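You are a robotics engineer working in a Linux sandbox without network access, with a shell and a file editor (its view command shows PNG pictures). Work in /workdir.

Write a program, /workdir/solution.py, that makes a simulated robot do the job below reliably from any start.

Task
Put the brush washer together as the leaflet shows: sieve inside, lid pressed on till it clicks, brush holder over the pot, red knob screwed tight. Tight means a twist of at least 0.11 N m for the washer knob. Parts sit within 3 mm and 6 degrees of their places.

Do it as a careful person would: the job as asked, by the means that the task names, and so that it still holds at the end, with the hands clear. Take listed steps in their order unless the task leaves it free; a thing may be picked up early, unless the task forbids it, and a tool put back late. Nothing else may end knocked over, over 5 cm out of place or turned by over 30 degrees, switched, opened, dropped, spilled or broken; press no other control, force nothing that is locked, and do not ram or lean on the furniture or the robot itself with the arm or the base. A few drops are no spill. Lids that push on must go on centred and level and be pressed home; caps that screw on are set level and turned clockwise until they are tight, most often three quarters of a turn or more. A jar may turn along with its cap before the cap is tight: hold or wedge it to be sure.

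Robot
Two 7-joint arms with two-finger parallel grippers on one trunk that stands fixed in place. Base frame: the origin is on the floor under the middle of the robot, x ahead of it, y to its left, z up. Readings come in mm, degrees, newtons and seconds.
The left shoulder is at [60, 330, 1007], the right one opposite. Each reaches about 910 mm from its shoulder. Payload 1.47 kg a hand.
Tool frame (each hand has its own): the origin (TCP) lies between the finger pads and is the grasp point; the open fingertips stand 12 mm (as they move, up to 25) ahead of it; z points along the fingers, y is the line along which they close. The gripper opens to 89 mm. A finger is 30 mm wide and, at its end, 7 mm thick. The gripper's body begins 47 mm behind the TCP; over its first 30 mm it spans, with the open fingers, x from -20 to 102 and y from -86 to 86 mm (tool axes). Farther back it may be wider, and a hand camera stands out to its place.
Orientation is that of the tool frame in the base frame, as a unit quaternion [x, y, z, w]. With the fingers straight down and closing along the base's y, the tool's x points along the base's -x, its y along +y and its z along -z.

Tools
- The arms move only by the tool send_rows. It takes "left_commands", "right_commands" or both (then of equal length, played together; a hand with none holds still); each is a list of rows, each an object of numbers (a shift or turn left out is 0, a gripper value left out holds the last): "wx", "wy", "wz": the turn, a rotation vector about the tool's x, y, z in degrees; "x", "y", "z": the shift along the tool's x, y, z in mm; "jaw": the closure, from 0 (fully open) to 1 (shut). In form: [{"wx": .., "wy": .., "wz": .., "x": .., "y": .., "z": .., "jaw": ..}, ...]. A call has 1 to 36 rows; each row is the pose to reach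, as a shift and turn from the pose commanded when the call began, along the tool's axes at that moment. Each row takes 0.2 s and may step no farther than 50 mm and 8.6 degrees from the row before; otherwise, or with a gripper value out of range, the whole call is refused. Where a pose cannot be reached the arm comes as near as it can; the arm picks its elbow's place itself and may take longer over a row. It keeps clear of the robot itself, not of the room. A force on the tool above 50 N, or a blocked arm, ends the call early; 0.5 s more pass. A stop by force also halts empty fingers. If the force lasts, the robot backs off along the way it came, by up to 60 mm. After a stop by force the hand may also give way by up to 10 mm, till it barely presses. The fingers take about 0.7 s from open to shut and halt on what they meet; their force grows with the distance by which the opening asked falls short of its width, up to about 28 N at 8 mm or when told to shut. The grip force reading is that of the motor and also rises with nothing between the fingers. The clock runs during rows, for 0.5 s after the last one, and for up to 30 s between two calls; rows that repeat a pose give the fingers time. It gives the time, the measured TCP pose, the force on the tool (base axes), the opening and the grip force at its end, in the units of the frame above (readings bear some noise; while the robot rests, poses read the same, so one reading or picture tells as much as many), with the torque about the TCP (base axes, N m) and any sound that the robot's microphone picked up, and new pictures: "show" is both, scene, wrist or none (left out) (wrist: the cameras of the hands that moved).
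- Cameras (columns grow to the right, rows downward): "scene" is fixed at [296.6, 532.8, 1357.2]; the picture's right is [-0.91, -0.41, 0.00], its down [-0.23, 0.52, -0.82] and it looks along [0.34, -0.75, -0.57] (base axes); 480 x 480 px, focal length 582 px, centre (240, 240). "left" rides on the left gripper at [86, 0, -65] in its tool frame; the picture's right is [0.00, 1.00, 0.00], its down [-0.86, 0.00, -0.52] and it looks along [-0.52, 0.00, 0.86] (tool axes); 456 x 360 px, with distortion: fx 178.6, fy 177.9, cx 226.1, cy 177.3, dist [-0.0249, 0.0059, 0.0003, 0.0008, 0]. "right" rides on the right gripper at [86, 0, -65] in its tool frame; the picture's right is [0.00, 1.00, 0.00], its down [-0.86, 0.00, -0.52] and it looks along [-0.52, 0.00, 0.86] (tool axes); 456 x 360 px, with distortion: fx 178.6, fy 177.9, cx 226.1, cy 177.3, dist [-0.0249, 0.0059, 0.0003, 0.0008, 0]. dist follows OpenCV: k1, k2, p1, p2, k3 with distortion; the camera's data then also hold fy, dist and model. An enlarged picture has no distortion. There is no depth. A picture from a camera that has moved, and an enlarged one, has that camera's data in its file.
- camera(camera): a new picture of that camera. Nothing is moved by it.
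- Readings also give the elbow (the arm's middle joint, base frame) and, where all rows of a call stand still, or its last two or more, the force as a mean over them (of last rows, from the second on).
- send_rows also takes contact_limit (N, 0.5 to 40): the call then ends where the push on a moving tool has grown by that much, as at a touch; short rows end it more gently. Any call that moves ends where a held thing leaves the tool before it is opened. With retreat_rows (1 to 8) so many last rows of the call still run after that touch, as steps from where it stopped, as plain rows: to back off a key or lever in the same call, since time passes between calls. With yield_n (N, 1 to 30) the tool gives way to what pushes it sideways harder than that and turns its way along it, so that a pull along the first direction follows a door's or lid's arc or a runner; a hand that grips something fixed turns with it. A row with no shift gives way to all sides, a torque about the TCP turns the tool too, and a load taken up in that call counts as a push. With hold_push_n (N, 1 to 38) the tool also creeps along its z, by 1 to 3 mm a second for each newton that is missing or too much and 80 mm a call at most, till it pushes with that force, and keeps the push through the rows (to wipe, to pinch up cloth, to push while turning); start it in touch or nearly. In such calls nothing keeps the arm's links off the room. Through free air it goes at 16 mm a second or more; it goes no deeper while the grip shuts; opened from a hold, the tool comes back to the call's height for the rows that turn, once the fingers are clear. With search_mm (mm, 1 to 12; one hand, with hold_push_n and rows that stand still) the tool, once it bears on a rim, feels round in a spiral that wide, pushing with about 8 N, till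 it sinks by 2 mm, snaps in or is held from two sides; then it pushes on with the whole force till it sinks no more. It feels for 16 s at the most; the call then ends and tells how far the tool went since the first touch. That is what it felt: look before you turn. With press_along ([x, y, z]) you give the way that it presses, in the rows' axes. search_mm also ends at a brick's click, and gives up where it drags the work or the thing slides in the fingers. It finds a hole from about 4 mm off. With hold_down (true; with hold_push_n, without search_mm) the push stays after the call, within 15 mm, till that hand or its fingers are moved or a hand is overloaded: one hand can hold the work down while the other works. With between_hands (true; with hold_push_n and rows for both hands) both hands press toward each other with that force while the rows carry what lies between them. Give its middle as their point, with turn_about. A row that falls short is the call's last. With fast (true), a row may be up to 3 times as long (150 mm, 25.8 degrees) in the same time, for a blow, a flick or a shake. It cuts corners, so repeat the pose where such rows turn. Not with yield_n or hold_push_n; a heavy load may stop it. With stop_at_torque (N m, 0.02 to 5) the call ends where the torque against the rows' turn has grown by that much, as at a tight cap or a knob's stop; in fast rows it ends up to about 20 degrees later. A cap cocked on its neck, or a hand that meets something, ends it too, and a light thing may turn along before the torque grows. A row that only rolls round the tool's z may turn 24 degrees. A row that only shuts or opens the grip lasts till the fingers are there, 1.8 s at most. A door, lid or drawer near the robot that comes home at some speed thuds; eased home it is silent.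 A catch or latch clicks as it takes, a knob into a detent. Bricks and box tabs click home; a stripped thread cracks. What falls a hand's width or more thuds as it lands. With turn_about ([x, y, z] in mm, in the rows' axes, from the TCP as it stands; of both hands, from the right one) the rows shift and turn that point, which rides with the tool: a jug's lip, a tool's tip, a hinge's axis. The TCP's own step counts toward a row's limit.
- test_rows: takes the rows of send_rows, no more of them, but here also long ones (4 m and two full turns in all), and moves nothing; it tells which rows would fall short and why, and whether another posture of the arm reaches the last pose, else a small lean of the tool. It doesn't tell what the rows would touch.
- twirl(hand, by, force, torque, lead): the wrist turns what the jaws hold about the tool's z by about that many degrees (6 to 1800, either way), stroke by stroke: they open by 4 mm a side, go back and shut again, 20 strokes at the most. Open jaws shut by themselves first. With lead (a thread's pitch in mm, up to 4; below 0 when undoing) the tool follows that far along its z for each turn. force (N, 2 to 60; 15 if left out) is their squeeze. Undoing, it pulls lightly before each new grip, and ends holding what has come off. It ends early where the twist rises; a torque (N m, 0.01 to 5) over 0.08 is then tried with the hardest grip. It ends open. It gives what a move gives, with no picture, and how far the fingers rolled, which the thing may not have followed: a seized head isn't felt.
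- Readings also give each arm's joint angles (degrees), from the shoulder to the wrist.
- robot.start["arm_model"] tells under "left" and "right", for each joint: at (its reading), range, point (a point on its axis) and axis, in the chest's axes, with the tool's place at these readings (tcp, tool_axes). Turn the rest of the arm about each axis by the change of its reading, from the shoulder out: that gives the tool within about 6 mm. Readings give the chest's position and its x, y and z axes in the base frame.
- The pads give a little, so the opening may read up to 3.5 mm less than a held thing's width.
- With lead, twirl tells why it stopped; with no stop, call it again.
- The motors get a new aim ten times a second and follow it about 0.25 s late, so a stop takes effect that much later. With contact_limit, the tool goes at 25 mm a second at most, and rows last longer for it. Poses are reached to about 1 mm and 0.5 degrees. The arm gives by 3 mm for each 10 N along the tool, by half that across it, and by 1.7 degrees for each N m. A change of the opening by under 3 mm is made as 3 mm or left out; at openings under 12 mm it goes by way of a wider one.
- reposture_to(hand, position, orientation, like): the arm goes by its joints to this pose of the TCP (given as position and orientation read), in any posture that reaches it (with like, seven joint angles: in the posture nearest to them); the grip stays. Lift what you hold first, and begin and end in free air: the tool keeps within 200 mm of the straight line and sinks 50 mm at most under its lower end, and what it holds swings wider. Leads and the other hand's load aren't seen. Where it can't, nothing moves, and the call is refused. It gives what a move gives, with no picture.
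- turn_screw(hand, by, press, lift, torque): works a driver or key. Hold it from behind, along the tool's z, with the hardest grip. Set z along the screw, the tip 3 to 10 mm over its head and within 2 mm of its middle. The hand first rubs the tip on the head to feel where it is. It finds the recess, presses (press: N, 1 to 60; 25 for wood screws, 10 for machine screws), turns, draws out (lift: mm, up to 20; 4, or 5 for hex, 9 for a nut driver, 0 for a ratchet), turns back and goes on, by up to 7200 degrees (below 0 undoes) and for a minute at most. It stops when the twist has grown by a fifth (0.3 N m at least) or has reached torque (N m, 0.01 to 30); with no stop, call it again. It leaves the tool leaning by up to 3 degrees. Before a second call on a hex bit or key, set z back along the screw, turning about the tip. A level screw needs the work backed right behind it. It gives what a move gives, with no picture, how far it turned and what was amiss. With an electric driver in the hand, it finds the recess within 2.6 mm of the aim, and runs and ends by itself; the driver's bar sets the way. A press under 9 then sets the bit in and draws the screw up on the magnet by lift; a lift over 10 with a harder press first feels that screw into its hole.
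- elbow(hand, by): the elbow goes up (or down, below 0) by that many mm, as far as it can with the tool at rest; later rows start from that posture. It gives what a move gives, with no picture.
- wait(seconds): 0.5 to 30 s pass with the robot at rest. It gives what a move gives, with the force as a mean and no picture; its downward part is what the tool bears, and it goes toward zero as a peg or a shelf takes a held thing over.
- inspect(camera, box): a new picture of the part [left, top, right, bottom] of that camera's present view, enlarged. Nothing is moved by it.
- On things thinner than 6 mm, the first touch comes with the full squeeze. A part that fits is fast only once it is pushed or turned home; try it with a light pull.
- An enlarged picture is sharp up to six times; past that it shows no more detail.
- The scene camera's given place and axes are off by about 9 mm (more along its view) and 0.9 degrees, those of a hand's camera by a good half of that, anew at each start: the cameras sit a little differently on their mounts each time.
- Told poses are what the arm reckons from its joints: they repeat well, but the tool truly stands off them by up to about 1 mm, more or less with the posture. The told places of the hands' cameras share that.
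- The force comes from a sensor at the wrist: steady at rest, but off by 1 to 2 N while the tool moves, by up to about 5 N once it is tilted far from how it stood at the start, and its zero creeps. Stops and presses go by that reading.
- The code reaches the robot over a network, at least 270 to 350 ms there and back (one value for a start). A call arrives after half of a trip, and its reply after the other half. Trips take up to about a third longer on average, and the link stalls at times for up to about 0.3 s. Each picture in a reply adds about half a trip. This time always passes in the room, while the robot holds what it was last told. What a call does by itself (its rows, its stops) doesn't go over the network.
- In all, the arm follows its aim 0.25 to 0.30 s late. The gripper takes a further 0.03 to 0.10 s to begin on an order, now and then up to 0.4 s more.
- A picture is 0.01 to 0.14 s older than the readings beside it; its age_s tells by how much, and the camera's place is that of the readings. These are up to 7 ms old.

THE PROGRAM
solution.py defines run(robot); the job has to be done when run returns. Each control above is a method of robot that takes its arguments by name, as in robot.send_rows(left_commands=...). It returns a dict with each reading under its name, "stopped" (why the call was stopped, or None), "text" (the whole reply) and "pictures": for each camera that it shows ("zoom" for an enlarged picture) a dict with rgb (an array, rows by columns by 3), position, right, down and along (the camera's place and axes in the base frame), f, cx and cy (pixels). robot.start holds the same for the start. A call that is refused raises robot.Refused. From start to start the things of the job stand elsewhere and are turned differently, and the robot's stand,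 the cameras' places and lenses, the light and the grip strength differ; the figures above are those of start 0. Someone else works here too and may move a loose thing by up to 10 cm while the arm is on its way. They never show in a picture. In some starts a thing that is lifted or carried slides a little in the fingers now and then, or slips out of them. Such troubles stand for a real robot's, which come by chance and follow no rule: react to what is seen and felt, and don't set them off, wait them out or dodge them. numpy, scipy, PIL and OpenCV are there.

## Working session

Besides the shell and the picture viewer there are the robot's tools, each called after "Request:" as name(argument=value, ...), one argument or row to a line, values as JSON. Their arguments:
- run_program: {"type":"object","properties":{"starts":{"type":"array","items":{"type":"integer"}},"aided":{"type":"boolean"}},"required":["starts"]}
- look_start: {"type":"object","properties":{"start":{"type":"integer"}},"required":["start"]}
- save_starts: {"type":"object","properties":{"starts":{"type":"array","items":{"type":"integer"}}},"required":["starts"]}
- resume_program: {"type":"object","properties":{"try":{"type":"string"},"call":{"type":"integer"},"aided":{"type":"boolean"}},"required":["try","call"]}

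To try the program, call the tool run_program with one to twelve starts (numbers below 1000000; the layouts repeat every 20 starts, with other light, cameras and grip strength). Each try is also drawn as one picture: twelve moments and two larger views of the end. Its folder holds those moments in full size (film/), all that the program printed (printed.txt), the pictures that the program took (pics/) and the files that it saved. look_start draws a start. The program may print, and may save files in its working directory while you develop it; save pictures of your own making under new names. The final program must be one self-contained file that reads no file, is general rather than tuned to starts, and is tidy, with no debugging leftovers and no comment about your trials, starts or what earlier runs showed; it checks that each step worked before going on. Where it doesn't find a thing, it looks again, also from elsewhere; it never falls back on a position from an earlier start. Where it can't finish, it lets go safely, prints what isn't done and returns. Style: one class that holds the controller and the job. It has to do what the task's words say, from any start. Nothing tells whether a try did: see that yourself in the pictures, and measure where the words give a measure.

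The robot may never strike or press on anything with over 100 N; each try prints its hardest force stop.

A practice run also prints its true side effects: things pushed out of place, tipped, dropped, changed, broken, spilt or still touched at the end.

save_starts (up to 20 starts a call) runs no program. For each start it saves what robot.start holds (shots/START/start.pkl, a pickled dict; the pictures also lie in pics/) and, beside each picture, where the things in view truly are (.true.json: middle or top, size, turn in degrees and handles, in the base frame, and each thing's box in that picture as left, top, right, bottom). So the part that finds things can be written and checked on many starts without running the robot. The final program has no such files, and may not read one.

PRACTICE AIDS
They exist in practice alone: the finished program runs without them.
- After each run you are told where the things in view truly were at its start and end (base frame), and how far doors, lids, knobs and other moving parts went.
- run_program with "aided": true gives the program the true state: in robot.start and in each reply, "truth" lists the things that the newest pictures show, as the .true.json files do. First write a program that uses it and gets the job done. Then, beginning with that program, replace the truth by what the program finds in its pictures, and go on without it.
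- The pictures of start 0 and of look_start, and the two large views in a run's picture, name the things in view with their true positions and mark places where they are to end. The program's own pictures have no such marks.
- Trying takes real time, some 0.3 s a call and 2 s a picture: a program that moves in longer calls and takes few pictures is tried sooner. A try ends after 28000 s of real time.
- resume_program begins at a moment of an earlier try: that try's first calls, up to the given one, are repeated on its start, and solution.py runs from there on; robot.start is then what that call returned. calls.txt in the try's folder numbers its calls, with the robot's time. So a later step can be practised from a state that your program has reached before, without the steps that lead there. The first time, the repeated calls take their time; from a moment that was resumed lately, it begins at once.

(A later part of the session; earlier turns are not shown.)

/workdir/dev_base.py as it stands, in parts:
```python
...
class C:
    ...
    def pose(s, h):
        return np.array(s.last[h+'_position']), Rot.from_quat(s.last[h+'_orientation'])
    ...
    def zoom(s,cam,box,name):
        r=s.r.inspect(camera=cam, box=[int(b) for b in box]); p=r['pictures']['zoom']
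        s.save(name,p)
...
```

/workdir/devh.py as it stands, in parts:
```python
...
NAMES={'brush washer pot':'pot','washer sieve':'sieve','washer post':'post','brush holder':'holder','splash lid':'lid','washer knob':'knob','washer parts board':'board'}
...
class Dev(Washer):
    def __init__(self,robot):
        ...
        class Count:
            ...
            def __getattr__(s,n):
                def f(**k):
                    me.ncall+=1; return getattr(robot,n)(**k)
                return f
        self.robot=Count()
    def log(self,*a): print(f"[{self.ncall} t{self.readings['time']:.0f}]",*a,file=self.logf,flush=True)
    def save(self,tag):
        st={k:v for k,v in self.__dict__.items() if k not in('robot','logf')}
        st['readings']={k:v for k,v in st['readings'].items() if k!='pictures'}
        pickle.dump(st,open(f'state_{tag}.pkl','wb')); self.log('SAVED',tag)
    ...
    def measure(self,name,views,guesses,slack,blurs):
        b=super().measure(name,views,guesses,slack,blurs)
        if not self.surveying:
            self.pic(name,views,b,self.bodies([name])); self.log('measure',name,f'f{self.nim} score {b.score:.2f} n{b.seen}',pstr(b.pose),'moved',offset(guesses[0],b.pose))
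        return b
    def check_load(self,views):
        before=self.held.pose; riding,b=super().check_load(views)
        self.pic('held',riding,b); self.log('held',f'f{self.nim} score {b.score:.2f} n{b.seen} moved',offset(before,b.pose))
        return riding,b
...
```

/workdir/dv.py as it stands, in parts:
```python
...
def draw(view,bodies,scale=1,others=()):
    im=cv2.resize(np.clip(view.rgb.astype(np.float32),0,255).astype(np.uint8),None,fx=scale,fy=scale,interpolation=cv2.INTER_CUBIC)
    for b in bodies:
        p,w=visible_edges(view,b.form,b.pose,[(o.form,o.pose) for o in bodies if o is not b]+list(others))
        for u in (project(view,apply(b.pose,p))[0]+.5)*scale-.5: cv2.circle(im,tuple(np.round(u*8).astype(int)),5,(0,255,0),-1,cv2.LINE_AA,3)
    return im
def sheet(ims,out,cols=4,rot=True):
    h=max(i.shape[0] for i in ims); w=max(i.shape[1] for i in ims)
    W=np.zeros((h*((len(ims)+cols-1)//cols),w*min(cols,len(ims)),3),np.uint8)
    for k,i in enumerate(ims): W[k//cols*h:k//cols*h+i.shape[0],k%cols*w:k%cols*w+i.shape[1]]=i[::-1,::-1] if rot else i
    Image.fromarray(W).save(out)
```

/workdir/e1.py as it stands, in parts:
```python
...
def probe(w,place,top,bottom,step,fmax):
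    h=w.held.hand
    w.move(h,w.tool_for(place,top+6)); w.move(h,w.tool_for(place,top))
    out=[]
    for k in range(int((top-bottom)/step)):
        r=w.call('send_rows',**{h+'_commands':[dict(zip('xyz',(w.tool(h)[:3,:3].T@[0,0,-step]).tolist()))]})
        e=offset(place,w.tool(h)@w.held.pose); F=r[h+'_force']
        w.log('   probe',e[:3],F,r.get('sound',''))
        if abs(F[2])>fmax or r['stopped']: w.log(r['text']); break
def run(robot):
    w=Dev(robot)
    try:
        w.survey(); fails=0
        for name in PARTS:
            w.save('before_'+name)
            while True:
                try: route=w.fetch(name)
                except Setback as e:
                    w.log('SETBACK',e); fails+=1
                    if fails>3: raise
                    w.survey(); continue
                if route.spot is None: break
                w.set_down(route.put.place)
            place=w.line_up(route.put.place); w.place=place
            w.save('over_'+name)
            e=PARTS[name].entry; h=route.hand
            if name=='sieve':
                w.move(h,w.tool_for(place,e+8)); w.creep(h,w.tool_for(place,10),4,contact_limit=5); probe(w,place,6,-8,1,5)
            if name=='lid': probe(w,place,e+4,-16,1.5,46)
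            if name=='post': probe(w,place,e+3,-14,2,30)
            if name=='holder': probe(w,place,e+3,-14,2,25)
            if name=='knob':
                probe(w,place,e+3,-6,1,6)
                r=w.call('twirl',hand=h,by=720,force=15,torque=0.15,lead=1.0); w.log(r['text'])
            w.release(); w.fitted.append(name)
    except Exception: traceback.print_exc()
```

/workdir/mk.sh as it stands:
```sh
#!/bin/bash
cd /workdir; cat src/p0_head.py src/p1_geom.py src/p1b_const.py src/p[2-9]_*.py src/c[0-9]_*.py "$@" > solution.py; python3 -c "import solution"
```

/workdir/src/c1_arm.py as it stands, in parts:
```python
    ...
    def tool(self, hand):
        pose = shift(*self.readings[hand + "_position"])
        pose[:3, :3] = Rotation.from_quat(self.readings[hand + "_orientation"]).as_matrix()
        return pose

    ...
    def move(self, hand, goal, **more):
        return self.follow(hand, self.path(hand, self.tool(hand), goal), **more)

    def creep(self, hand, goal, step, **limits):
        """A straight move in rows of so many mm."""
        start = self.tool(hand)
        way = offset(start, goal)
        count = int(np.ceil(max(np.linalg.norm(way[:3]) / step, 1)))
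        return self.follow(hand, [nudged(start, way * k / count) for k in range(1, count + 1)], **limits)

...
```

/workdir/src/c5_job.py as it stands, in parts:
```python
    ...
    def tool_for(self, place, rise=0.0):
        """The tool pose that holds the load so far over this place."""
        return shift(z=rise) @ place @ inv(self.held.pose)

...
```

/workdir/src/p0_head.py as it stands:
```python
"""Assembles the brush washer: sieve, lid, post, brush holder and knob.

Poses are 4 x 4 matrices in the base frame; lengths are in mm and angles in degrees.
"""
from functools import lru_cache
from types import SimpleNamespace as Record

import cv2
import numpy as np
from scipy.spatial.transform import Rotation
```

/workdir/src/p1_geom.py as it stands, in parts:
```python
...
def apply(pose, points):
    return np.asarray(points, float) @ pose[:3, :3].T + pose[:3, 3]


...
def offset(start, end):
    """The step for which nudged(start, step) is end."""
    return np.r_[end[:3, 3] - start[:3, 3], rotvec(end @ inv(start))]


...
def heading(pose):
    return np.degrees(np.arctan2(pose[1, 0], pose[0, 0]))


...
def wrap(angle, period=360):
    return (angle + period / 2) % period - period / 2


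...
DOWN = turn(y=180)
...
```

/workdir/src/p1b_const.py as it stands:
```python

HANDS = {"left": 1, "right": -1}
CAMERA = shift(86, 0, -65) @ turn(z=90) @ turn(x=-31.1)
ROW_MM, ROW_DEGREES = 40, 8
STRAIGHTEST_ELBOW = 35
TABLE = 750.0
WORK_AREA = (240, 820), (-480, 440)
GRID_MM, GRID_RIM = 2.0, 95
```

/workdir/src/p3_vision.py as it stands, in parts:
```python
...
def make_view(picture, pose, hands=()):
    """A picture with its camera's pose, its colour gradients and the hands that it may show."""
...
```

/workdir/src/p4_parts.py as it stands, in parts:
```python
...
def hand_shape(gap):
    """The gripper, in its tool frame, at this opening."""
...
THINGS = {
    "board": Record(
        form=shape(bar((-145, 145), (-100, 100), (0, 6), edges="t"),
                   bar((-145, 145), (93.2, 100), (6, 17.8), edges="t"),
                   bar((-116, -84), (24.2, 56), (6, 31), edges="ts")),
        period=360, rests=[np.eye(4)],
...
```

```bash
cd /workdir && cut -c1-230 runs/009_start3/log.txt
```

```text
[10 t6] survey board 470.4,34.9,750.6 y-87.5 l0.1 | pot 486.3,-265.9,749.5 y-80.6 l0.3 | post 505.8,137.8,757.4 y-88.6 l0.2 | sieve 508.5,49.0,756.8 y0.0 l0.1 | lid 440.4,-58.1,754.1 y0.0 l0.1 | holder 397.3,97.8,755.3 y88.9 l2.8 
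[10 t6] SAVED before_sieve
[10 t6] plan sieve right cost 7 take 508.3,49.0,841.1 y135.0 l179.9 put 483.2,-250.2,843.3 y-65.6 l179.7  0.4s
[15 t24] measure sieve f1 score 0.91 n292 507.2,49.5,756.1 y-0.0 l0.3 moved [-1.29  0.5  -0.7  -0.22  0.29 -0.01]
[15 t24] plan sieve right cost 7 take 507.5,49.8,840.4 y165.0 l179.7 put 483.2,-250.2,843.3 y-65.6 l179.7  1.2s
[26 t46] held f2 score 0.68 n265 moved [ 0.03 -0.1   0.65  0.27  0.58 -0.01]
[26 t46] measure pot f3 score 0.84 n273 487.3,-267.1,750.2 y-80.9 l0.5 moved [ 0.97 -1.17  0.71 -0.5   0.09 -0.25]
[26 t46] SAVED over_sieve
[31 t56]    probe [-0.35  0.91  5.29] [-0.6, -0.3, 0.0] 
[32 t57]    probe [-0.25  0.81  4.09] [-0.1, -0.1, -0.6] 
[33 t58]    probe [-0.45  0.71  2.99] [-0.3, -0.3, -0.3] 
[34 t59]    probe [-0.45  0.61  2.99] [-0.2, -0.4, -0.4] 
[35 t60]    probe [-0.35  1.11  1.49] [-0.3, -0.7, -0.4] 
[36 t61]    probe [-0.25  1.01  0.19] [0.0, -0.5, 0.0] 
[37 t62]    probe [-0.35  0.95 -0.81] [0.0, 0.0, 0.1] 
[38 t63]    probe [-0.26  0.85 -0.91] [-0.6, -0.3, 2.3] 
[39 t64]    probe [-0.48  0.65 -0.91] [-1.6, -0.2, 5.3] 
[39 t64] time: 64.3
left_position: [349.8, 470.0, 1060.0]
left_orientation: [-0.498, 0.867, 0.001, 0.0]
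left_force: [0.3, 0.2, -0.2]
left_moment: [-0.03, 0.05, 0.0]
left_finger_gap: 88.8
left_grip_force: 0.1
left_joint angles: [10.8, -35.5, -26.7, 129.5, -15.3, 83.3, -129.9]
left_elbow: [-65.1, 378.0, 1272.8]
right_position: [484.7, -250.4, 843.9]
right_orientation: [0.84, -0.542, -0.004, 0.003]
right_force: [-1.6, -0.2, 5.3]
right_moment: [0.1, -0.12, 0.01]
right_finger_gap: 13.6
right_grip_force: 22.1
right_joint angles: [92.0, 53.8, -90.8, 129.3, 59.7, 69.0, 34.0]
right_elbow: [104.2, -91.9, 1181.0]
right joints allow a turn about the tool's z of: [150.0, -240.0]
chest position: [-0.1, -0.1, 1007.1]
chest axes: [[1.0, 0.0, 0.0001], [0.0, 1.0, 0.0], [-0.0001, 0.0, 1.0]]
[41 t67] SAVED before_lid
[41 t67] plan lid right cost 1 take 440.4,-58.1,790.2 y0.0 l179.9 put 484.3,-250.4,854.1 y-65.9 l179.5  0.7s
[45 t73] measure lid f4 score 0.90 n434 440.1,-57.4,756.0 y0.0 l0.0 moved [-0.29  0.64  1.85 -0.06 -0.01 -0.  ]
[45 t73] plan lid right cost 3 take 440.1,-57.5,792.0 y45.0 l180.0 put 484.3,-250.4,854.1 y-65.9 l179.5  1.5s
[55 t91] held f5 score 0.70 n359 moved [-2.96 -0.16  1.92  0.23 -1.    0.  ]
[55 t91] measure pot f6 score 0.77 n258 486.9,-267.0,750.3 y-81.1 l0.7 moved [-0.38  0.06  0.08 -0.11 -0.14 -0.19]
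[55 t91] SAVED over_lid
[58 t95]    probe [-0.26 -0.16 12.65] [-0.7, 0.3, 0.3] 
[59 t96]    probe [-0.36 -0.46 10.25] [-0.2, 0.3, 0.1] 
[60 t97]    probe [-0.26 -0.26  9.35] [0.0, 0.1, 0.2] 
[61 t98]    probe [-0.19 -0.06  8.76] [0.1, 0.3, 1.3] 
[62 t99]    probe [-0.03 -0.82  7.55] [-0.2, -0.7, 3.3] 
[63 t100]    probe [ 0.   -0.98  7.46] [-2.0, -0.4, 6.8] 
[64 t101]    probe [ 0.07 -1.02  7.35] [-2.2, -1.6, 8.5] 
[65 t103]    probe [ 0.55 -0.79  7.26] [-3.4, -1.3, 12.3] 
[66 t104]    probe [ 0.56 -0.79  7.06] [-3.3, -0.8, 14.3] 
[67 t105]    probe [ 0.67 -0.82  6.87] [-1.9, -1.4, 14.7] 
[68 t106]    probe [ 0.72 -0.95  6.77] [-2.5, -1.4, 17.2] 
[69 t107]    probe [ 0.89 -1.05  6.48] [-6.1, -0.9, 21.2] 
[70 t108]    probe [ 0.89 -1.25  6.38] [-6.8, -1.0, 25.9] 
[71 t109]    probe [ 0.98 -1.24  6.28] [-7.6, -0.4, 27.8] 
[72 t110]    probe [ 0.95 -1.33  6.19] [-9.2, -0.7, 32.0] 
[73 t111]    probe [ 0.93 -1.43  6.2 ] [-10.8, -0.2, 34.0] 
[74 t112]    probe [ 0.99 -1.57  6.09] [-12.1, -0.1, 38.4] 
[75 t113]    probe [ 0.99 -1.67  6.09] [-12.2, -1.6, 40.7] 
[76 t114]    probe [ 1.09 -1.77  5.99] [-13.4, -1.3, 42.8] 
[77 t115]    probe [ 1.21 -1.8   5.9 ] [-14.6, -1.1, 46.5] 
[77 t115] time: 115.3
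left_position: [349.0, 470.2, 1060.3]
left_orientation: [-0.498, 0.867, 0.0, 0.001]
left_force: [0.1, 0.5, 0.0]
left_moment: [-0.06, 0.02, 0.01]
left_finger_gap: 88.8
left_grip_force: 0.1
left_joint angles: [10.8, -35.5, -26.7, 129.5, -15.4, 83.3, -129.9]
left_elbow: [-65.0, 378.0, 1272.9]
right_position: [485.8, -255.0, 862.7]
right_orientation: [0.839, -0.544, 0.005, -0.002]
right_force: [-14.6, -1.1, 46.5]
right_moment: [0.88, 0.49, -0.06]
right_finger_gap: 51.6
right_grip_force: 22.2
right_joint angles: [93.4, 53.3, -93.9, 129.3, 58.3, 69.8, 34.3]
right_elbow: [99.1, -94.0, 1185.0]
right joints allow a turn about the tool's z of: [150.0, -240.0]
chest position: [-1.1, 0.2, 1007.2]
chest axes: [[1.0, 0.0, 0.0011], [0.0, 1.0, -0.0003], [-0.0011, 0.0003, 1.0]]
[79 t119] SAVED before_post
[79 t119] plan post right cost 1 take 506.1,137.5,885.6 y1.4 l179.8 put 494.4,-319.0,887.2 y-81.1 l179.3  0.1s
[83 t124] measure post f7 score 0.90 n231 507.7,137.3,756.1 y-86.2 l0.2 moved [ 1.89 -0.48 -1.26 -0.11 -0.38  2.39]
[83 t124] plan post right cost 2 take 507.1,137.2,884.4 y3.8 l179.8 put 494.4,-319.0,887.2 y-81.1 l179.3  0.1s
[93 t141] held f8 score 0.85 n200 moved [-1.13 -0.52  3.43  0.27  0.04  0.04]
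[93 t141] measure pot f9 score 0.90 n430 488.1,-266.6,750.0 y-80.9 l0.4 moved [ 1.21  0.42 -0.31  0.26  0.2   0.2 ]
[93 t141] SAVED over_post
[96 t145]    probe [-0.29  0.06 40.36] [-0.3, 0.1, -0.3] 
[97 t146]    probe [-0.29  0.16 39.06] [0.1, 0.3, 0.1] 
[98 t147]    probe [-0.76  0.43 36.66] [-0.3, 0.2, -0.1] 
[99 t148]    probe [-0.39  0.46 34.56] [-0.2, 0.3, -0.2] 
[100 t150]    probe [-0.49  0.16 33.16] [-0.1, -0.1, -0.1] 
[101 t151]    probe [-0.29 -0.04 30.46] [-0.6, 0.1, 0.0] 
[102 t152]    probe [-0.39  0.06 29.06] [-0.3, 0.0, 0.1] 
[103 t153]    probe [-0.49 -0.04 26.66] [-0.2, -0.2, 0.2] 
[104 t154]    probe [-0.69  0.06 24.46] [-0.1, 0.1, 0.2] 
[105 t155]    probe [-0.69  0.16 22.36] [0.0, -0.2, 0.1] 
[106 t156]    probe [-0.49  0.26 21.06] [-0.6, 0.1, -0.4] 
[107 t157]    probe [-0.39 -0.04 18.76] [-0.3, 0.1, -0.3] 
[108 t158]    probe [-0.29 -0.04 16.36] [-0.2, 0.6, 0.0] 
[109 t159]    probe [-0.59 -0.04 15.06] [-0.3, 0.2, -0.2] 
[110 t160]    probe [-0.49  0.06 12.76] [-0.6, 0.0, -0.1] 
[111 t161]    probe [-0.59 -0.04 10.46] [-0.3, 0.0, 0.3] 
[112 t162]    probe [-0.79  0.06  8.86] [0.0, -0.2, -0.1] 
[113 t164]    probe [-0.79  0.06  6.96] [0.0, 0.3, -0.2] 
[114 t164]    probe [-0.79  0.13  4.26] [-0.6, -0.1, -0.4] 
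[115 t166]    probe [-0.49 -0.14  3.16] [-0.4, 0.3, -0.1] 
[116 t167]    probe [-0.39  0.06  0.66] [-0.1, 0.4, 0.2] 
[117 t168]    probe [-0.49  0.03 -0.24] [-0.8, 0.2, 3.0] 
[118 t169]    probe [-0.49  0.03 -0.24] [-1.6, 0.7, 7.3] 
[119 t170]    probe [-0.39 -0.07 -0.24] [-3.7, 1.2, 11.7] 
[120 t171]    probe [-0.29  0.   -0.24] [-5.2, 1.3, 15.9] 
[121 t172]    probe [-0.16 -0.2  -0.94] [-6.0, 1.8, 18.3] 
[122 t173]    probe [ 0.14 -0.67 -3.74] [-4.5, 0.1, 16.0] 
[123 t174]    probe [-0.13 -0.57 -4.54] [-6.0, 0.4, 18.6] 
[125 t178] SAVED before_holder
[125 t178] plan holder right cost 14 take 399.2,128.0,783.9 y88.9 l177.2 put 492.9,-298.7,927.0 y-80.9 l179.6  0.9s
[130 t187] measure holder f10 score 0.96 n229 397.5,98.5,756.3 y88.7 l0.5 moved [ 0.25  0.63  0.98  0.38 -3.22 -0.23]
[130 t187] plan holder right cost 4 take 398.0,128.4,783.2 y88.7 l179.5 put 492.9,-298.7,925.0 y-80.9 l179.6  0.6s
[136 t198] SETBACK the fingers missed the holder
[142 t205] survey board 470.3,34.3,750.8 y-87.5 l0.1 | pot 486.1,-266.3,749.5 y-80.9 l1.0 | holder 428.4,8.6,755.3 y90.4 l3.5 | knob 536.3,-61.8,754.9 y-0.0 l2.1 | sieve 483.1,-249.7,757.8 y114.2 l1.1 | lid 484.7,-251.0,823.1 y114
[142 t205] plan holder right cost 15 take 430.0,38.5,784.2 y90.4 l176.5 put 491.0,-296.2,926.9 y-80.9 l179.0  0.9s
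[147 t221] measure holder f11 score 0.95 n227 429.0,9.8,757.2 y90.2 l0.4 moved [ 0.59  1.16  1.87  0.13 -3.68 -0.18]
[147 t221] plan holder right cost 5 take 428.8,39.6,784.2 y90.2 l179.6 put 491.0,-296.2,924.9 y-80.9 l179.0  0.5s
[152 t231]   call send_rows right stopped: stopped in row 1 (right hand): the held thing left the tool; the commanded pose is now the measured one {} F [-0.5, -0.1, 0.3] at 428.7,39.2,809.2 y90.4 l179.5 gap 0.0
```

View /workdir/runs/009_start3/film.png

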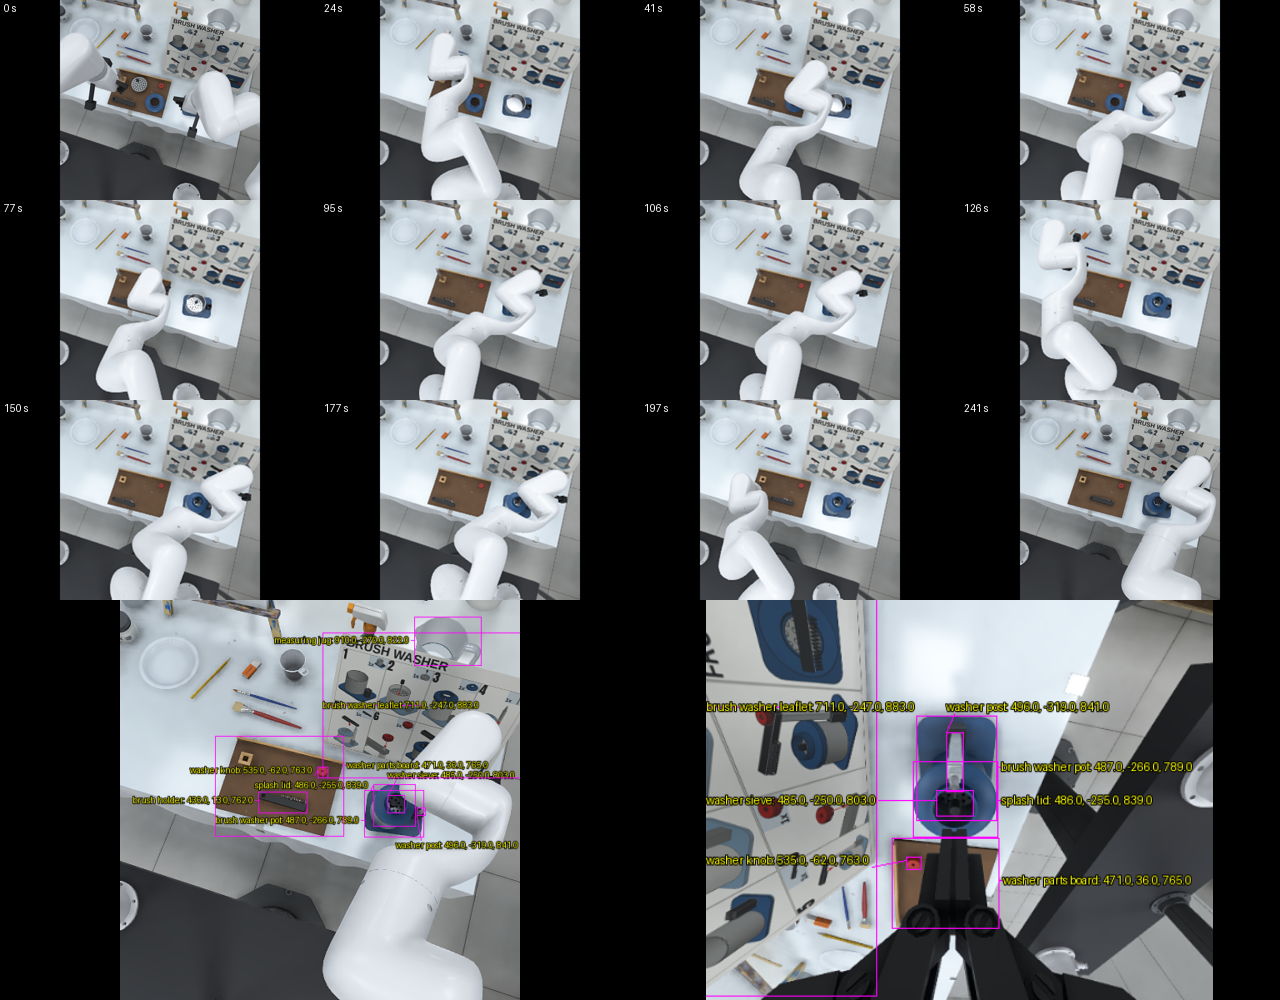

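```bash
cd /workdir && cat > st.py <<'EOF'
import sys,glob
from PIL import Image, ImageDraw
d=sys.argv[1]; fs=[f for k in sys.argv[2:] for f in sorted(glob.glob(f'runs/{d}*/f{int(k):03d}_*.jpg'))]
ims=[Image.open(f) for f in fs]
cols=2 if len(ims)>3 else 1
w=max(i.width for i in ims)
W=Image.new('RGB',(w*cols,360*((len(ims)+cols-1)//cols)))
for k,(i,f) in enumerate(zip(ims,fs)):
    ImageDraw.Draw(i).text((3,3),f[5:],fill=(255,0,255)); W.paste(i,(k%cols*w,k//cols*360))
W.save('v/a.png')
EOF
python3 st.py 009 4 5 6
```

```text
(no output)
```

View /workdir/v/a.png

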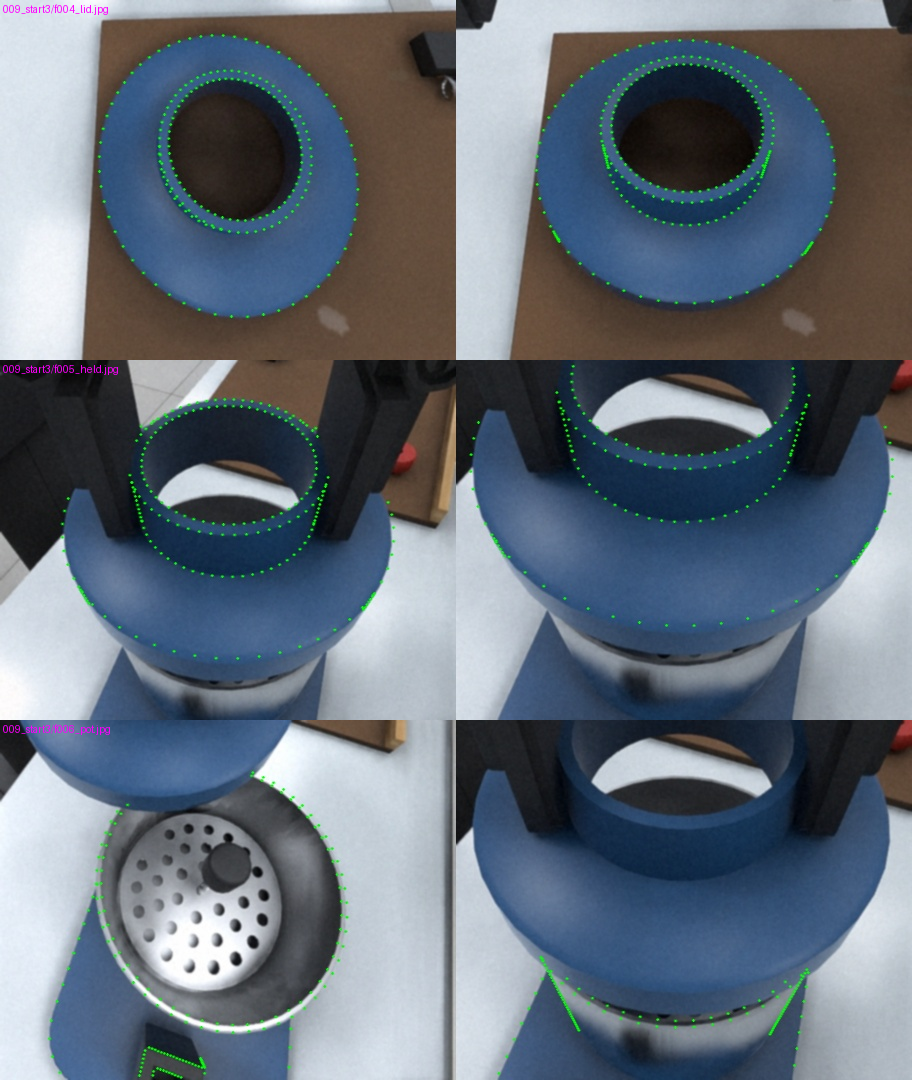

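```bash
cd /workdir && ls runs/009_start3/pics | grep png | tr '\n' ' ' | cut -c1-900; cat > t_lid.py <<'EOF'
from dv import *
import json
st=pickle.load(open('runs/009_start3/state_over_lid.pkl','rb'))
fs=sorted(glob.glob('runs/009_start3/pics/*zoom.png'))
def load(f):
    j=json.load(open(f[:-4]+'.json')); j['rgb']=np.array(Image.open(f).convert('RGB')); return j
p=load(fs[19]); print(fs[19],{k:v for k,v in p.items() if k!='rgb'})
print(st['held'].pose, offset(CAMERA,st['mount']['right']))
v=make_view(p,st['mount']['right'],[(hand_shape(52),np.eye(4))])
P=st['held'].pose.copy(); N=P.copy(); N[:3,:3]=DOWN[:3,:3]; N[:3,3]=(0,0,36)
sheet([draw(v,[Record(form=THINGS['lid'].form,pose=q)],2) for q in(N,P)],'v/a.png')
EOF
python3 t_lid.py
```

```text
000_left.png 000_right.png 000_scene.png 003_zoom.png 007_zoom.png 008_zoom.png 009_zoom.png 010_zoom.png 011_zoom.png 015_zoom.png 018_zoom.png 028_zoom.png 031_zoom.png 032_zoom.png 053_zoom.png 055_zoom.png 064_zoom.png 067_zoom.png 068_zoom.png 099_zoom.png 101_zoom.png 110_zoom.png 112_zoom.png 114_zoom.png 153_zoom.png 156_zoom.png 166_zoom.png 167_zoom.png 168_zoom.png 169_zoom.png 173_zoom.png 175_zoom.png 184_zoom.png 186_zoom.png 187_zoom.png 
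runs/009_start3/pics/112_zoom.png {'position': [507.7, -405.1, 1018.4], 'right': [-0.9865, -0.1635, -0.0077], 'down': [-0.1445, 0.848, 0.5099], 'along': [-0.0768, 0.5041, -0.8602], 'f': 1060.3, 'cx': 228.6, 'cy': 367.1, 'age_s': 0.044}
[[-1.   -0.    0.02 -2.94]
 [-0.    1.    0.   -0.18]
 [-0.02  0.   -1.   38.65]
 [ 0.    0.    0.    1.  ]] [-4.55  1.64  9.43  0.43 -0.01 -0.45]
```

```bash
cd /workdir && sed -i 's/fs\[19\]/fs[15]/g' t_lid.py && python3 t_lid.py
```

```text
runs/009_start3/pics/068_zoom.png {'position': [520.5, -330.5, 955.1], 'right': [-0.912, -0.4103, 0.0014], 'down': [-0.3528, 0.7859, 0.5077], 'along': [-0.2094, 0.4625, -0.8615], 'f': 377.5, 'cx': 234.1, 'cy': 116.6, 'age_s': 0.026}
[[-1.   -0.    0.02 -2.94]
 [-0.    1.    0.   -0.18]
 [-0.02  0.   -1.   38.65]
 [ 0.    0.    0.    1.  ]] [-4.55  1.64  9.43  0.43 -0.01 -0.45]
```

View /workdir/v/a.png

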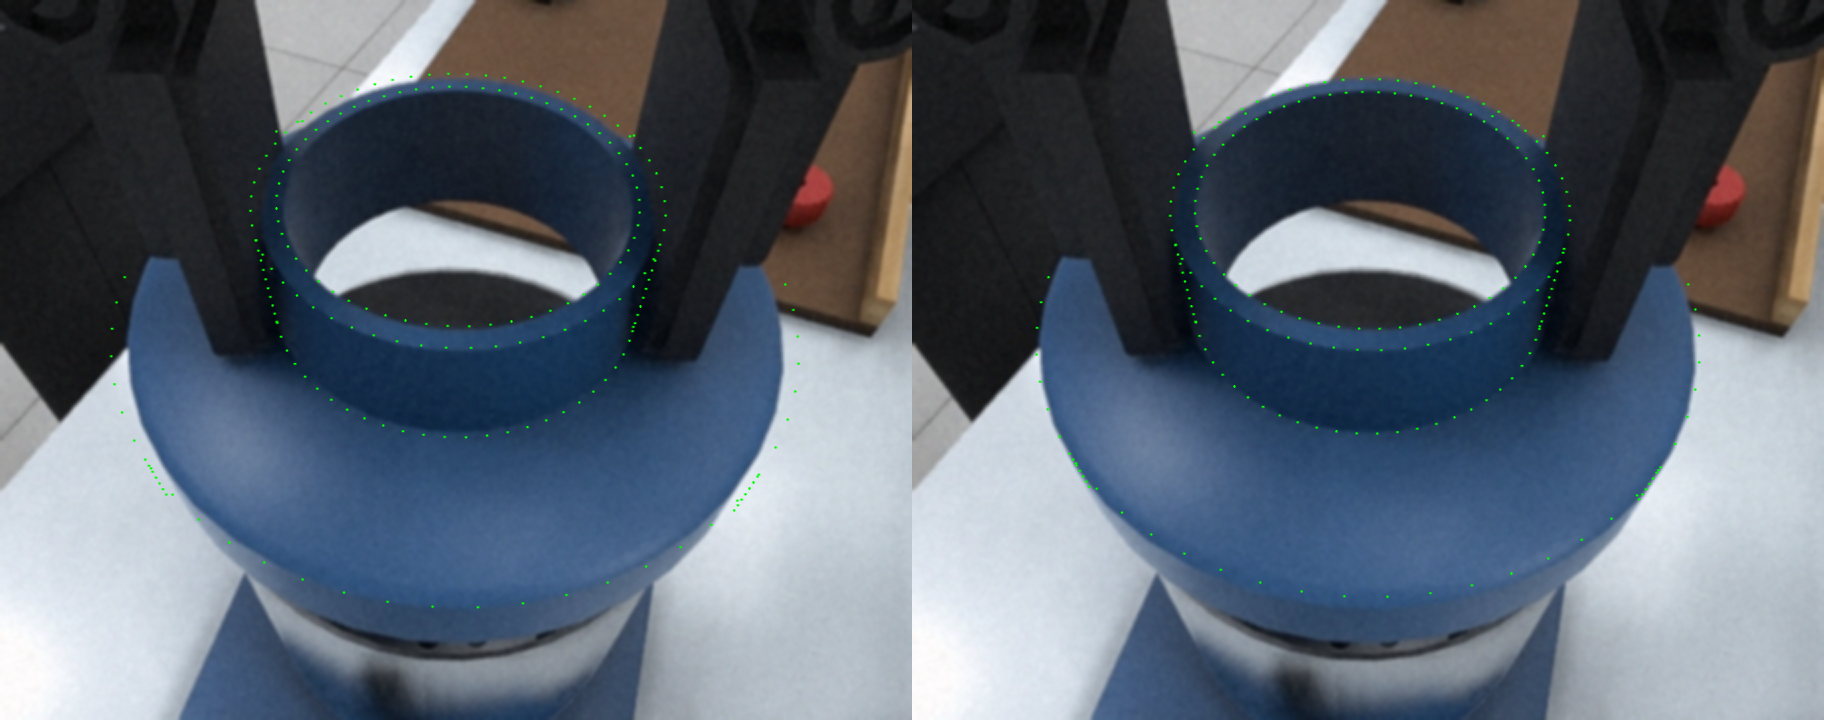

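```bash
cd /workdir && python3 - <<'EOF'
s=open('devh.py').read()
s=s.replace('''    def log(self''','''    def true(self,name,pose):
        for t in self.seen_truth:
            if NAMES.get(t['name'])==name:
                c={'pot':(0,0,39),'sieve':(0,0,44),'lid':(0,0,14.5),'post':(0,0,83),'holder':(0,-6,6),'knob':(0,0,7),'board':(0,0,15.5)}[name]
                return f"ERR {apply(pose,c)-t['centre']} yaw {wrap(heading(pose)-t['yaw'],THINGS[name].period or 1e-3):.1f} tilt {t.get('tilt')}"
        return ''
    def log(self''')
s=s.replace("me.ncall+=1; return getattr(robot,n)(**k)","me.ncall+=1; r=getattr(robot,n)(**k)\n                    if r.get('truth'): me.seen_truth=r['truth']\n                    return r")
s=s.replace("        me=self\n","        me=self; self.seen_truth=[]\n")
s=s.replace("'moved',offset(guesses[0],b.pose))","'moved',offset(guesses[0],b.pose),self.true(name,b.pose))")
s=s.replace("moved',offset(before,b.pose))","moved',offset(before,b.pose),self.true(self.held.name,self.tool(self.held.hand)@b.pose))")
open('devh.py','w').write(s)
s=open('e1.py').read()
s=s.replace("w.log(r['text']); break","break").replace("r.get('sound',''))","r[h+'_moment'],[l for l in r['text'].split('\\n') if not l.startswith(('left','right','time','chest'))])")
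s=s.replace("probe(w,place,e+3,-14,2,30)","w.move(h,w.tool_for(place,e+8)); w.creep(h,w.tool_for(place,8),2,contact_limit=5); probe(w,place,2,-14,2,30)")
s=s.replace("probe(w,place,e+4,-16,1.5,46)","probe(w,place,e+3,-22,2,44)")
open('e1.py','w').write(s)
EOF
./mk.sh devh.py e1.py
```

```text
(no output)
```

Request:
run_program(
  starts=[7,1],
  aided=true,
)

```text
start 7: the program ran to its end; ended at 164 s after 110 calls; force stops 2, the hardest at 58 N; side effects: bw arm is still touched; picture: runs/010_start7/film.png
truly, at the start (base frame, mm): brush washer pot middle [483.0, -277.0, 789.0], turned -150.0 degrees; washer sieve middle [516.0, 33.0, 800.0], turned -91.0 degrees; washer post middle [520.0, 121.0, 839.0], turned -91.0 degrees; brush holder middle [415.0, 84.0, 762.0], turned -91.0 degrees; splash lid middle [440.0, -69.0, 770.0], turned -91.0 degrees; washer knob middle [469.0, 107.0, 763.0], turned -65.0 degrees; washer parts board middle [477.0, 22.0, 765.0], turned -91.0 degrees; wide 26 mm flat paintbrush middle [644.0, 130.0, 756.0], turned 87.0 degrees; brush washer leaflet middle [716.0, -250.0, 883.0], turned -94.0 degrees; 6 mm round paintbrush middle [693.0, 155.0, 754.0], turned 89.0 degrees
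truly, at the end (base frame, mm): brush washer pot middle [483.0, -277.0, 789.0], turned -150.0 degrees; washer sieve middle [497.0, -268.0, 803.0], turned -77.0 degrees; washer post middle [387.0, -200.0, 756.0], turned 32.0 degrees; brush holder middle [475.0, -273.0, 958.0], turned -149.0 degrees; splash lid middle [497.0, -269.0, 834.0], turned -45.0 degrees; washer knob middle [469.0, 107.0, 763.0], turned -65.0 degrees; brush washer leaflet middle [716.0, -250.0, 883.0], turned -94.0 degrees; washer parts board middle [477.0, 22.0, 765.0], turned -91.0 degrees; jar lid middle [660.0, 625.0, 809.0], turned -16.0 degrees; ochre paint jar middle [660.0, 625.0, 781.0], turned -16.0 degrees
truly, parts that move: water mister trigger turns from 0 (shut) to 20 (open) degrees: -0 at the start, -0 to -0 on the way, -0 at the end
Traceback (most recent call last):
  File "solution.py", line 1131, in run
    place=w.line_up(route.put.place); w.place=place
  File "solution.py", line 1031, in line_up
    raise Setback(f"the {part.base} is not where it was")
<run_path>.Setback: the post is not where it was

start 1: the program ran to its end; ended at 322 s after 188 calls; force stops 0; side effects: none; picture: runs/010_start1/film.png
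truly, at the start (base frame, mm): brush washer pot middle [458.0, -201.0, 789.0], turned 3.0 degrees; washer sieve middle [459.0, 77.0, 800.0], turned -87.0 degrees; washer post middle [457.0, 165.0, 839.0], turned -87.0 degrees; brush holder middle [339.0, 154.0, 762.0], turned -78.0 degrees; splash lid middle [391.0, -31.0, 770.0], turned -87.0 degrees; washer knob middle [387.0, 214.0, 760.0], turned -169.0 degrees; brush washer leaflet middle [664.0, -180.0, 883.0], turned -95.0 degrees; washer parts board middle [421.0, 63.0, 765.0], turned -87.0 degrees; wide 26 mm flat paintbrush middle [594.0, 180.0, 756.0], turned 87.0 degrees; 6 mm round paintbrush middle [643.0, 205.0, 754.0], turned 89.0 degrees
truly, at the end (base frame, mm): brush washer pot middle [458.0, -201.0, 789.0], turned 3.0 degrees; washer sieve middle [444.0, -201.0, 803.0], turned -72.0 degrees; washer post middle [511.0, -199.0, 841.0], turned -177.0 degrees; brush holder middle [460.0, -207.0, 898.0], turned 3.0 degrees; splash lid middle [447.0, -203.0, 839.0], turned -99.0 degrees; washer knob middle [510.0, -199.0, 921.0], turned 121.0 degrees; brush washer leaflet middle [664.0, -180.0, 883.0], turned -95.0 degrees; washer parts board middle [421.0, 63.0, 765.0], turned -87.0 degrees; water mister trigger middle [820.0, 10.0, 930.0], turned to -0.0 degrees (shut 0.0, open 20.0); water mister middle [820.0, -20.0, 862.0], turned -90.0 degrees; jar lid middle [610.0, 675.0, 809.0], turned -16.0 degrees; ochre paint jar middle [610.0, 675.0, 781.0], turned -16.0 degrees; plastic plate middle [670.0, 500.0, 756.0], turned -90.0 degrees; pencil middle [663.0, 371.0, 753.0], turned -22.0 degrees
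truly, parts that move: water mister trigger turns from 0 (shut) to 20 (open) degrees: -0 at the start, -0 to -0 on the way, -0 at the end
```

```bash
cd /workdir && grep -v -e SAVED -e survey runs/010_start1/log.txt | awk '/probe/{n++; if(n%2&&length($0)<85)next}1' | cut -c1-200 | head -120
```

```text
[10 t6] plan sieve right cost 19 take 459.6,75.2,841.1 y-60.0 l170.1 put 442.3,-202.6,843.7 y-12.6 l170.0  0.9s
[16 t29] measure sieve f1 score 0.84 n316 458.8,77.0,756.3 y1.3 l0.3 moved [-0.15  1.39 -0.69  0.54 -0.19  1.31] ERR [-0.26 -0.22  0.26] yaw -0.0 tilt 0
[16 t29] plan sieve right cost 2 take 458.7,76.6,840.5 y-28.7 l179.7 put 441.4,-202.4,843.8 y-12.6 l179.9  1.1s
[26 t47] held f2 score 0.82 n269 moved [ 0.49  0.02  1.25 -0.05  1.41  0.  ] ERR [-1.37  0.91 -1.4 ] yaw 0.0 tilt 0
[26 t47] measure pot f3 score 0.90 n310 458.2,-201.0,750.0 y2.3 l0.3 moved [ 0.74  0.99  0.04  0.26 -0.29 -0.1 ] ERR [-0.03 -0.08  0.04] yaw -0.7 tilt 0
[32 t58]    probe [0.95 1.32 4.07] [0.4, 0.0, 0.0] [0.01, 0.07, 0.0] []
[34 t60]    probe [0.65 0.62 2.87] [0.2, -0.2, -0.2] [0.04, 0.02, 0.0] []
[36 t63]    probe [0.45 1.22 0.57] [0.3, -0.4, -0.3] [0.07, 0.05, 0.0] []
[38 t65]    probe [ 0.8   1.03 -1.04] [-0.6, -0.2, 2.9] [0.04, 0.03, -0.01] []
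[40 t67]    probe [ 1.    1.23 -1.34] [-1.6, 0.5, 5.5] [-0.04, 0.02, 0.01] []
[42 t70] plan lid right cost 1 take 390.9,-31.1,790.6 y-15.0 l179.9 put 441.7,-201.9,854.0 y-12.7 l179.7  1.7s
[46 t76] measure lid f4 score 0.94 n433 391.2,-30.4,756.4 y-0.0 l0.2 moved [0.32 0.79 1.89 0.37 0.04 0.  ] ERR [0.22 0.55 0.9 ] yaw -0.0 tilt 0
[46 t76] plan lid right cost 1 take 391.2,-30.5,792.4 y-0.0 l179.8 put 441.7,-201.9,854.0 y-12.7 l179.7  1.5s
[56 t92] held f5 score 0.75 n368 moved [-2.17 -0.21  1.91  0.15 -1.01  0.01] ERR [-0.54 -0.02 -1.91] yaw 0.0 tilt 0
[56 t92] measure pot f6 score 0.81 n265 459.1,-201.8,750.3 y2.3 l0.5 moved [ 0.91 -0.77  0.22  0.02 -0.19 -0.04] ERR [ 0.75 -0.87  0.25] yaw -0.7 tilt 0
[60 t98]    probe [-0.17 -0.2   8.73] [0.4, -0.3, 1.2] [0.06, 0.09, 0.0] []
[62 t100]    probe [ 0.58 -0.15  7.33] [-1.4, -2.4, 7.1] [0.24, 0.07, 0.01] []
[64 t102]    probe [1.22 0.16 6.84] [-2.7, -4.0, 15.5] [0.26, 0.32, 0.01] []
[66 t105]    probe [ 1.33 -0.25  6.46] [-7.1, -6.6, 26.0] [0.37, 0.62, -0.04] []
[68 t107]    probe [ 1.7  -0.47  6.27] [-10.5, -9.4, 35.0] [0.47, 0.81, -0.08] []
[70 t109]    probe [2.24 0.42 4.78] [-12.4, -9.5, 43.1] [0.24, 1.13, -0.03] []
[73 t114] plan post right cost 7 take 456.5,164.4,885.5 y0.4 l179.5 put 512.0,-199.9,887.0 y-87.7 l179.5  0.1s
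[77 t119] measure post f7 score 0.91 n230 457.7,165.4,755.1 y-86.4 l0.4 moved [ 0.64  2.1  -2.09  0.66 -0.1   3.15] ERR [ 0.18  0.13 -0.86] yaw 0.6 tilt 0
[77 t119] plan post right cost 7 take 456.9,165.0,883.4 y3.6 l179.6 put 512.0,-199.9,887.0 y-87.7 l179.5  0.2s
[87 t134] held f8 score 0.90 n185 moved [-1.   -0.74 -0.14  0.33  0.13 -0.36] ERR [ 0.02  0.68 -0.41] yaw 0.5 tilt 1
[87 t134] measure pot f9 score 0.95 n286 458.2,-200.8,750.9 y2.4 l0.2 moved [-0.88  0.98  0.63 -0.24  0.37  0.12] ERR [0.12 0.28 0.89] yaw -0.6 tilt 0
[92 t145]    probe [-0.14  0.58  0.49] [0.5, -0.5, -0.1] [0.06, 0.05, 0.0] []
[94 t147]    probe [0.16 0.68 0.29] [-0.9, -1.0, 8.6] [0.01, 0.13, 0.0] []
[96 t149]    probe [ 0.38  1.34 -1.  ] [-4.2, -0.7, 15.2] [0.08, 0.17, 0.03] []
[98 t151]    probe [ 0.94  1.55 -4.8 ] [-3.6, 0.2, 14.7] [0.12, 0.25, 0.03] []
[101 t155] plan holder right cost 5 take 351.0,125.4,782.5 y-77.8 l179.5 put 491.4,-199.1,925.7 y2.4 l179.8  1.0s
[105 t161] measure holder f10 score 0.95 n229 344.9,155.3,756.1 y-78.0 l0.0 moved [ 0.39  0.76  0.58  0.29 -0.36 -0.17] ERR [0.01 0.09 0.14] yaw 0.0 tilt 0
[105 t161] plan holder right cost 5 take 351.1,126.0,783.0 y-78.0 l180.0 put 491.4,-199.1,925.7 y2.4 l179.8  0.6s
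[115 t177] held f11 score 0.87 n141 moved [-1.17  0.09 -2.46 -0.15 -3.57 -0.01] ERR [-0.89 -0.13  2.55] yaw 0.3 tilt 0
[115 t177] measure post f12 score 0.96 n183 512.9,-197.5,757.3 y92.4 l0.5 moved [ 0.14 -0.37  6.58  0.17 -0.38 -0.39] ERR [ 0.49  1.02 -0.74] yaw -0.6 tilt 0
[118 t182]    probe [ 0.28 -0.19 26.6 ] [-0.5, -0.9, -0.3] [0.15, -0.1, 0.0] []
[120 t184]    probe [ 0.38 -0.09 22.2 ] [0.0, -1.1, 0.0] [0.17, -0.01, 0.01] []
[122 t186]    probe [ 0.28 -0.09 18.8 ] [0.0, -0.8, -0.1] [0.13, -0.02, -0.01] []
[124 t188]    probe [ 0.48  0.01 14.3 ] [-0.2, -0.8, -0.1] [0.14, -0.04, -0.01] []
[126 t190]    probe [ 0.58  0.01 10.8 ] [0.3, -1.1, -0.2] [0.16, 0.03, 0.0] []
[128 t192]    probe [ 0.58 -0.19  6.3 ] [0.4, -0.5, -0.2] [0.07, 0.05, 0.0] []
[130 t195]    probe [ 0.58 -0.09  3.1 ] [0.0, -0.8, -0.3] [0.13, -0.03, -0.01] []
[132 t197]    probe [ 0.48 -0.29 -1.1 ] [0.2, -0.8, -0.2] [0.13, 0.01, 0.0] []
[134 t199]    probe [ 0.78  0.01 -5.4 ] [-0.2, -0.7, -0.1] [0.11, -0.05, 0.0] []
[136 t201]    probe [ 1.53  0.01 -7.76] [-0.5, -1.0, 3.0] [0.12, -0.08, -0.01] []
[138 t203]    probe [ 2.39  0.16 -8.13] [-2.7, -1.3, 9.6] [0.08, -0.14, 0.0] []
[140 t206] plan knob right cost 3 take 386.0,212.9,793.5 y60.0 l178.6 put 511.9,-198.2,938.5 y47.4 l179.8  0.2s
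[144 t212] measure knob f13 score 0.64 n174 387.3,211.8,754.8 y57.6 l27.9 moved [  0.75  -1.43 -11.16 -26.46  15.49  59.25] ERR [0.32 1.03 1.03] yaw 0.0 tilt 28
[144 t212] plan knob right cost 21 take 387.3,226.4,782.3 y76.5 l170.2 put 365.9,-40.5,787.4 y47.5 l160.0 RELAY 3.4s
[151 t229] held f14 score 0.72 n94 moved [0.29 0.04 0.61 0.05 0.73 0.02] ERR [-0.34  0.18  0.31] yaw -0.0 tilt 1
[153 t234]   call send_rows right stopped: stopped in row 13 (right hand): the force on the tool changed by as much as was asked; the commanded pose now lies on the row's line, as far along as the too
[155 t237] plan knob right cost 2 take 365.8,-40.1,784.8 y77.7 l180.0 put 511.9,-198.2,938.5 y47.4 l179.8  0.7s
[159 t242] measure knob f15 score 0.72 n174 366.3,-40.3,757.3 y-132.3 l1.5 moved [ 0.51 -0.23 -0.   -1.46 -0.1   0.01] ERR [0.26 0.89 1.31] yaw -0.0 tilt 0
[159 t242] plan knob right cost 2 take 366.2,-39.6,784.8 y77.7 l178.5 put 511.9,-198.2,938.5 y47.4 l179.8  0.7s
[169 t257] held f16 score 0.71 n96 moved [ 0.95  0.04  0.33  0.41  3.06 -0.02] ERR [0.46 0.97 0.86] yaw 0.0 tilt 2
[169 t257] measure post f17 score 0.81 n133 511.5,-197.8,758.2 y92.3 l0.6 moved [-1.44 -0.33  0.91 -0.13 -0.23 -0.07] ERR [-0.28  0.88  0.16] yaw -0.7 tilt 1
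[173 t263]    probe [-0.56  0.18 13.88] [0.3, -0.8, 0.3] [0.12, 0.05, -0.02] []
[175 t265]    probe [ 0.54 -0.42 11.88] [0.9, -1.0, 0.4] [0.17, 0.06, -0.03] []
[177 t267]    probe [0.54 0.18 9.88] [1.0, -0.7, 0.4] [0.12, 0.08, -0.02] []
[179 t269]    probe [0.34 0.08 7.78] [0.7, -0.5, 0.5] [0.09, 0.08, -0.01] []
[181 t272]    probe [0.74 0.28 5.58] [0.8, -0.7, 0.7] [0.14, 0.04, 0.0] []
[183 t274]    probe [0.84 0.38 5.08] [0.2, -0.8, 3.1] [0.14, 0.02, 0.0] []
[185 t276]    probe [1.04 0.58 5.08] [0.1, -0.8, 6.8] [0.11, 0.11, 0.01] []
[186 t319]   call twirl right stopped: None {} F [0.3, -0.8, 0.2] at 512.3,-196.9,942.8 y-133.6 l177.2 gap 38.5
[186 t319] time: 318.9
left_position: [349.1, 469.8, 1060.1]
left_orientation: [-0.502, 0.865, 0.001, 0.0]
left_force: [0.2, -0.2, 0.3]
left_mean force: [0.27, -0.25, 0.31]
left_moment: [0.05, 0.03, 0.01]
left_finger_gap: 88.9
left_grip_force: 0.0
left_joint angles: [25.9, -41.3, -36.1, 128.9, -23.0, 86.8, -121.2]
left_elbow: [-72.1, 427.9, 1254.9]
right_position: [512.3, -196.9, 942.8]
right_orientation: [-0.394, 0.919, -0.017, -0.018]
right_force: [0.3, -0.8, 0.2]
right_mean force: [-0.01, -0.74, -0.02]
right_moment: [0.11, 0.03, -0.02]
right_finger_gap: 38.5
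right_grip_force: 0.1
right_joint angles: [128.0, -9.8, -107.6, 116.7, -12.8, 63.0, 160.0]
right_elbow: [140.1, -351.0, 1293.0]
chest position: [0.1, -0.0, 1007.0]
chest axes: [[1.0, 0.0, 0.0], [0.0, 1.0, 0.0], [0.0, 0.0, 1.0]]
fingers rolled: 720.0
strokes: 5
```

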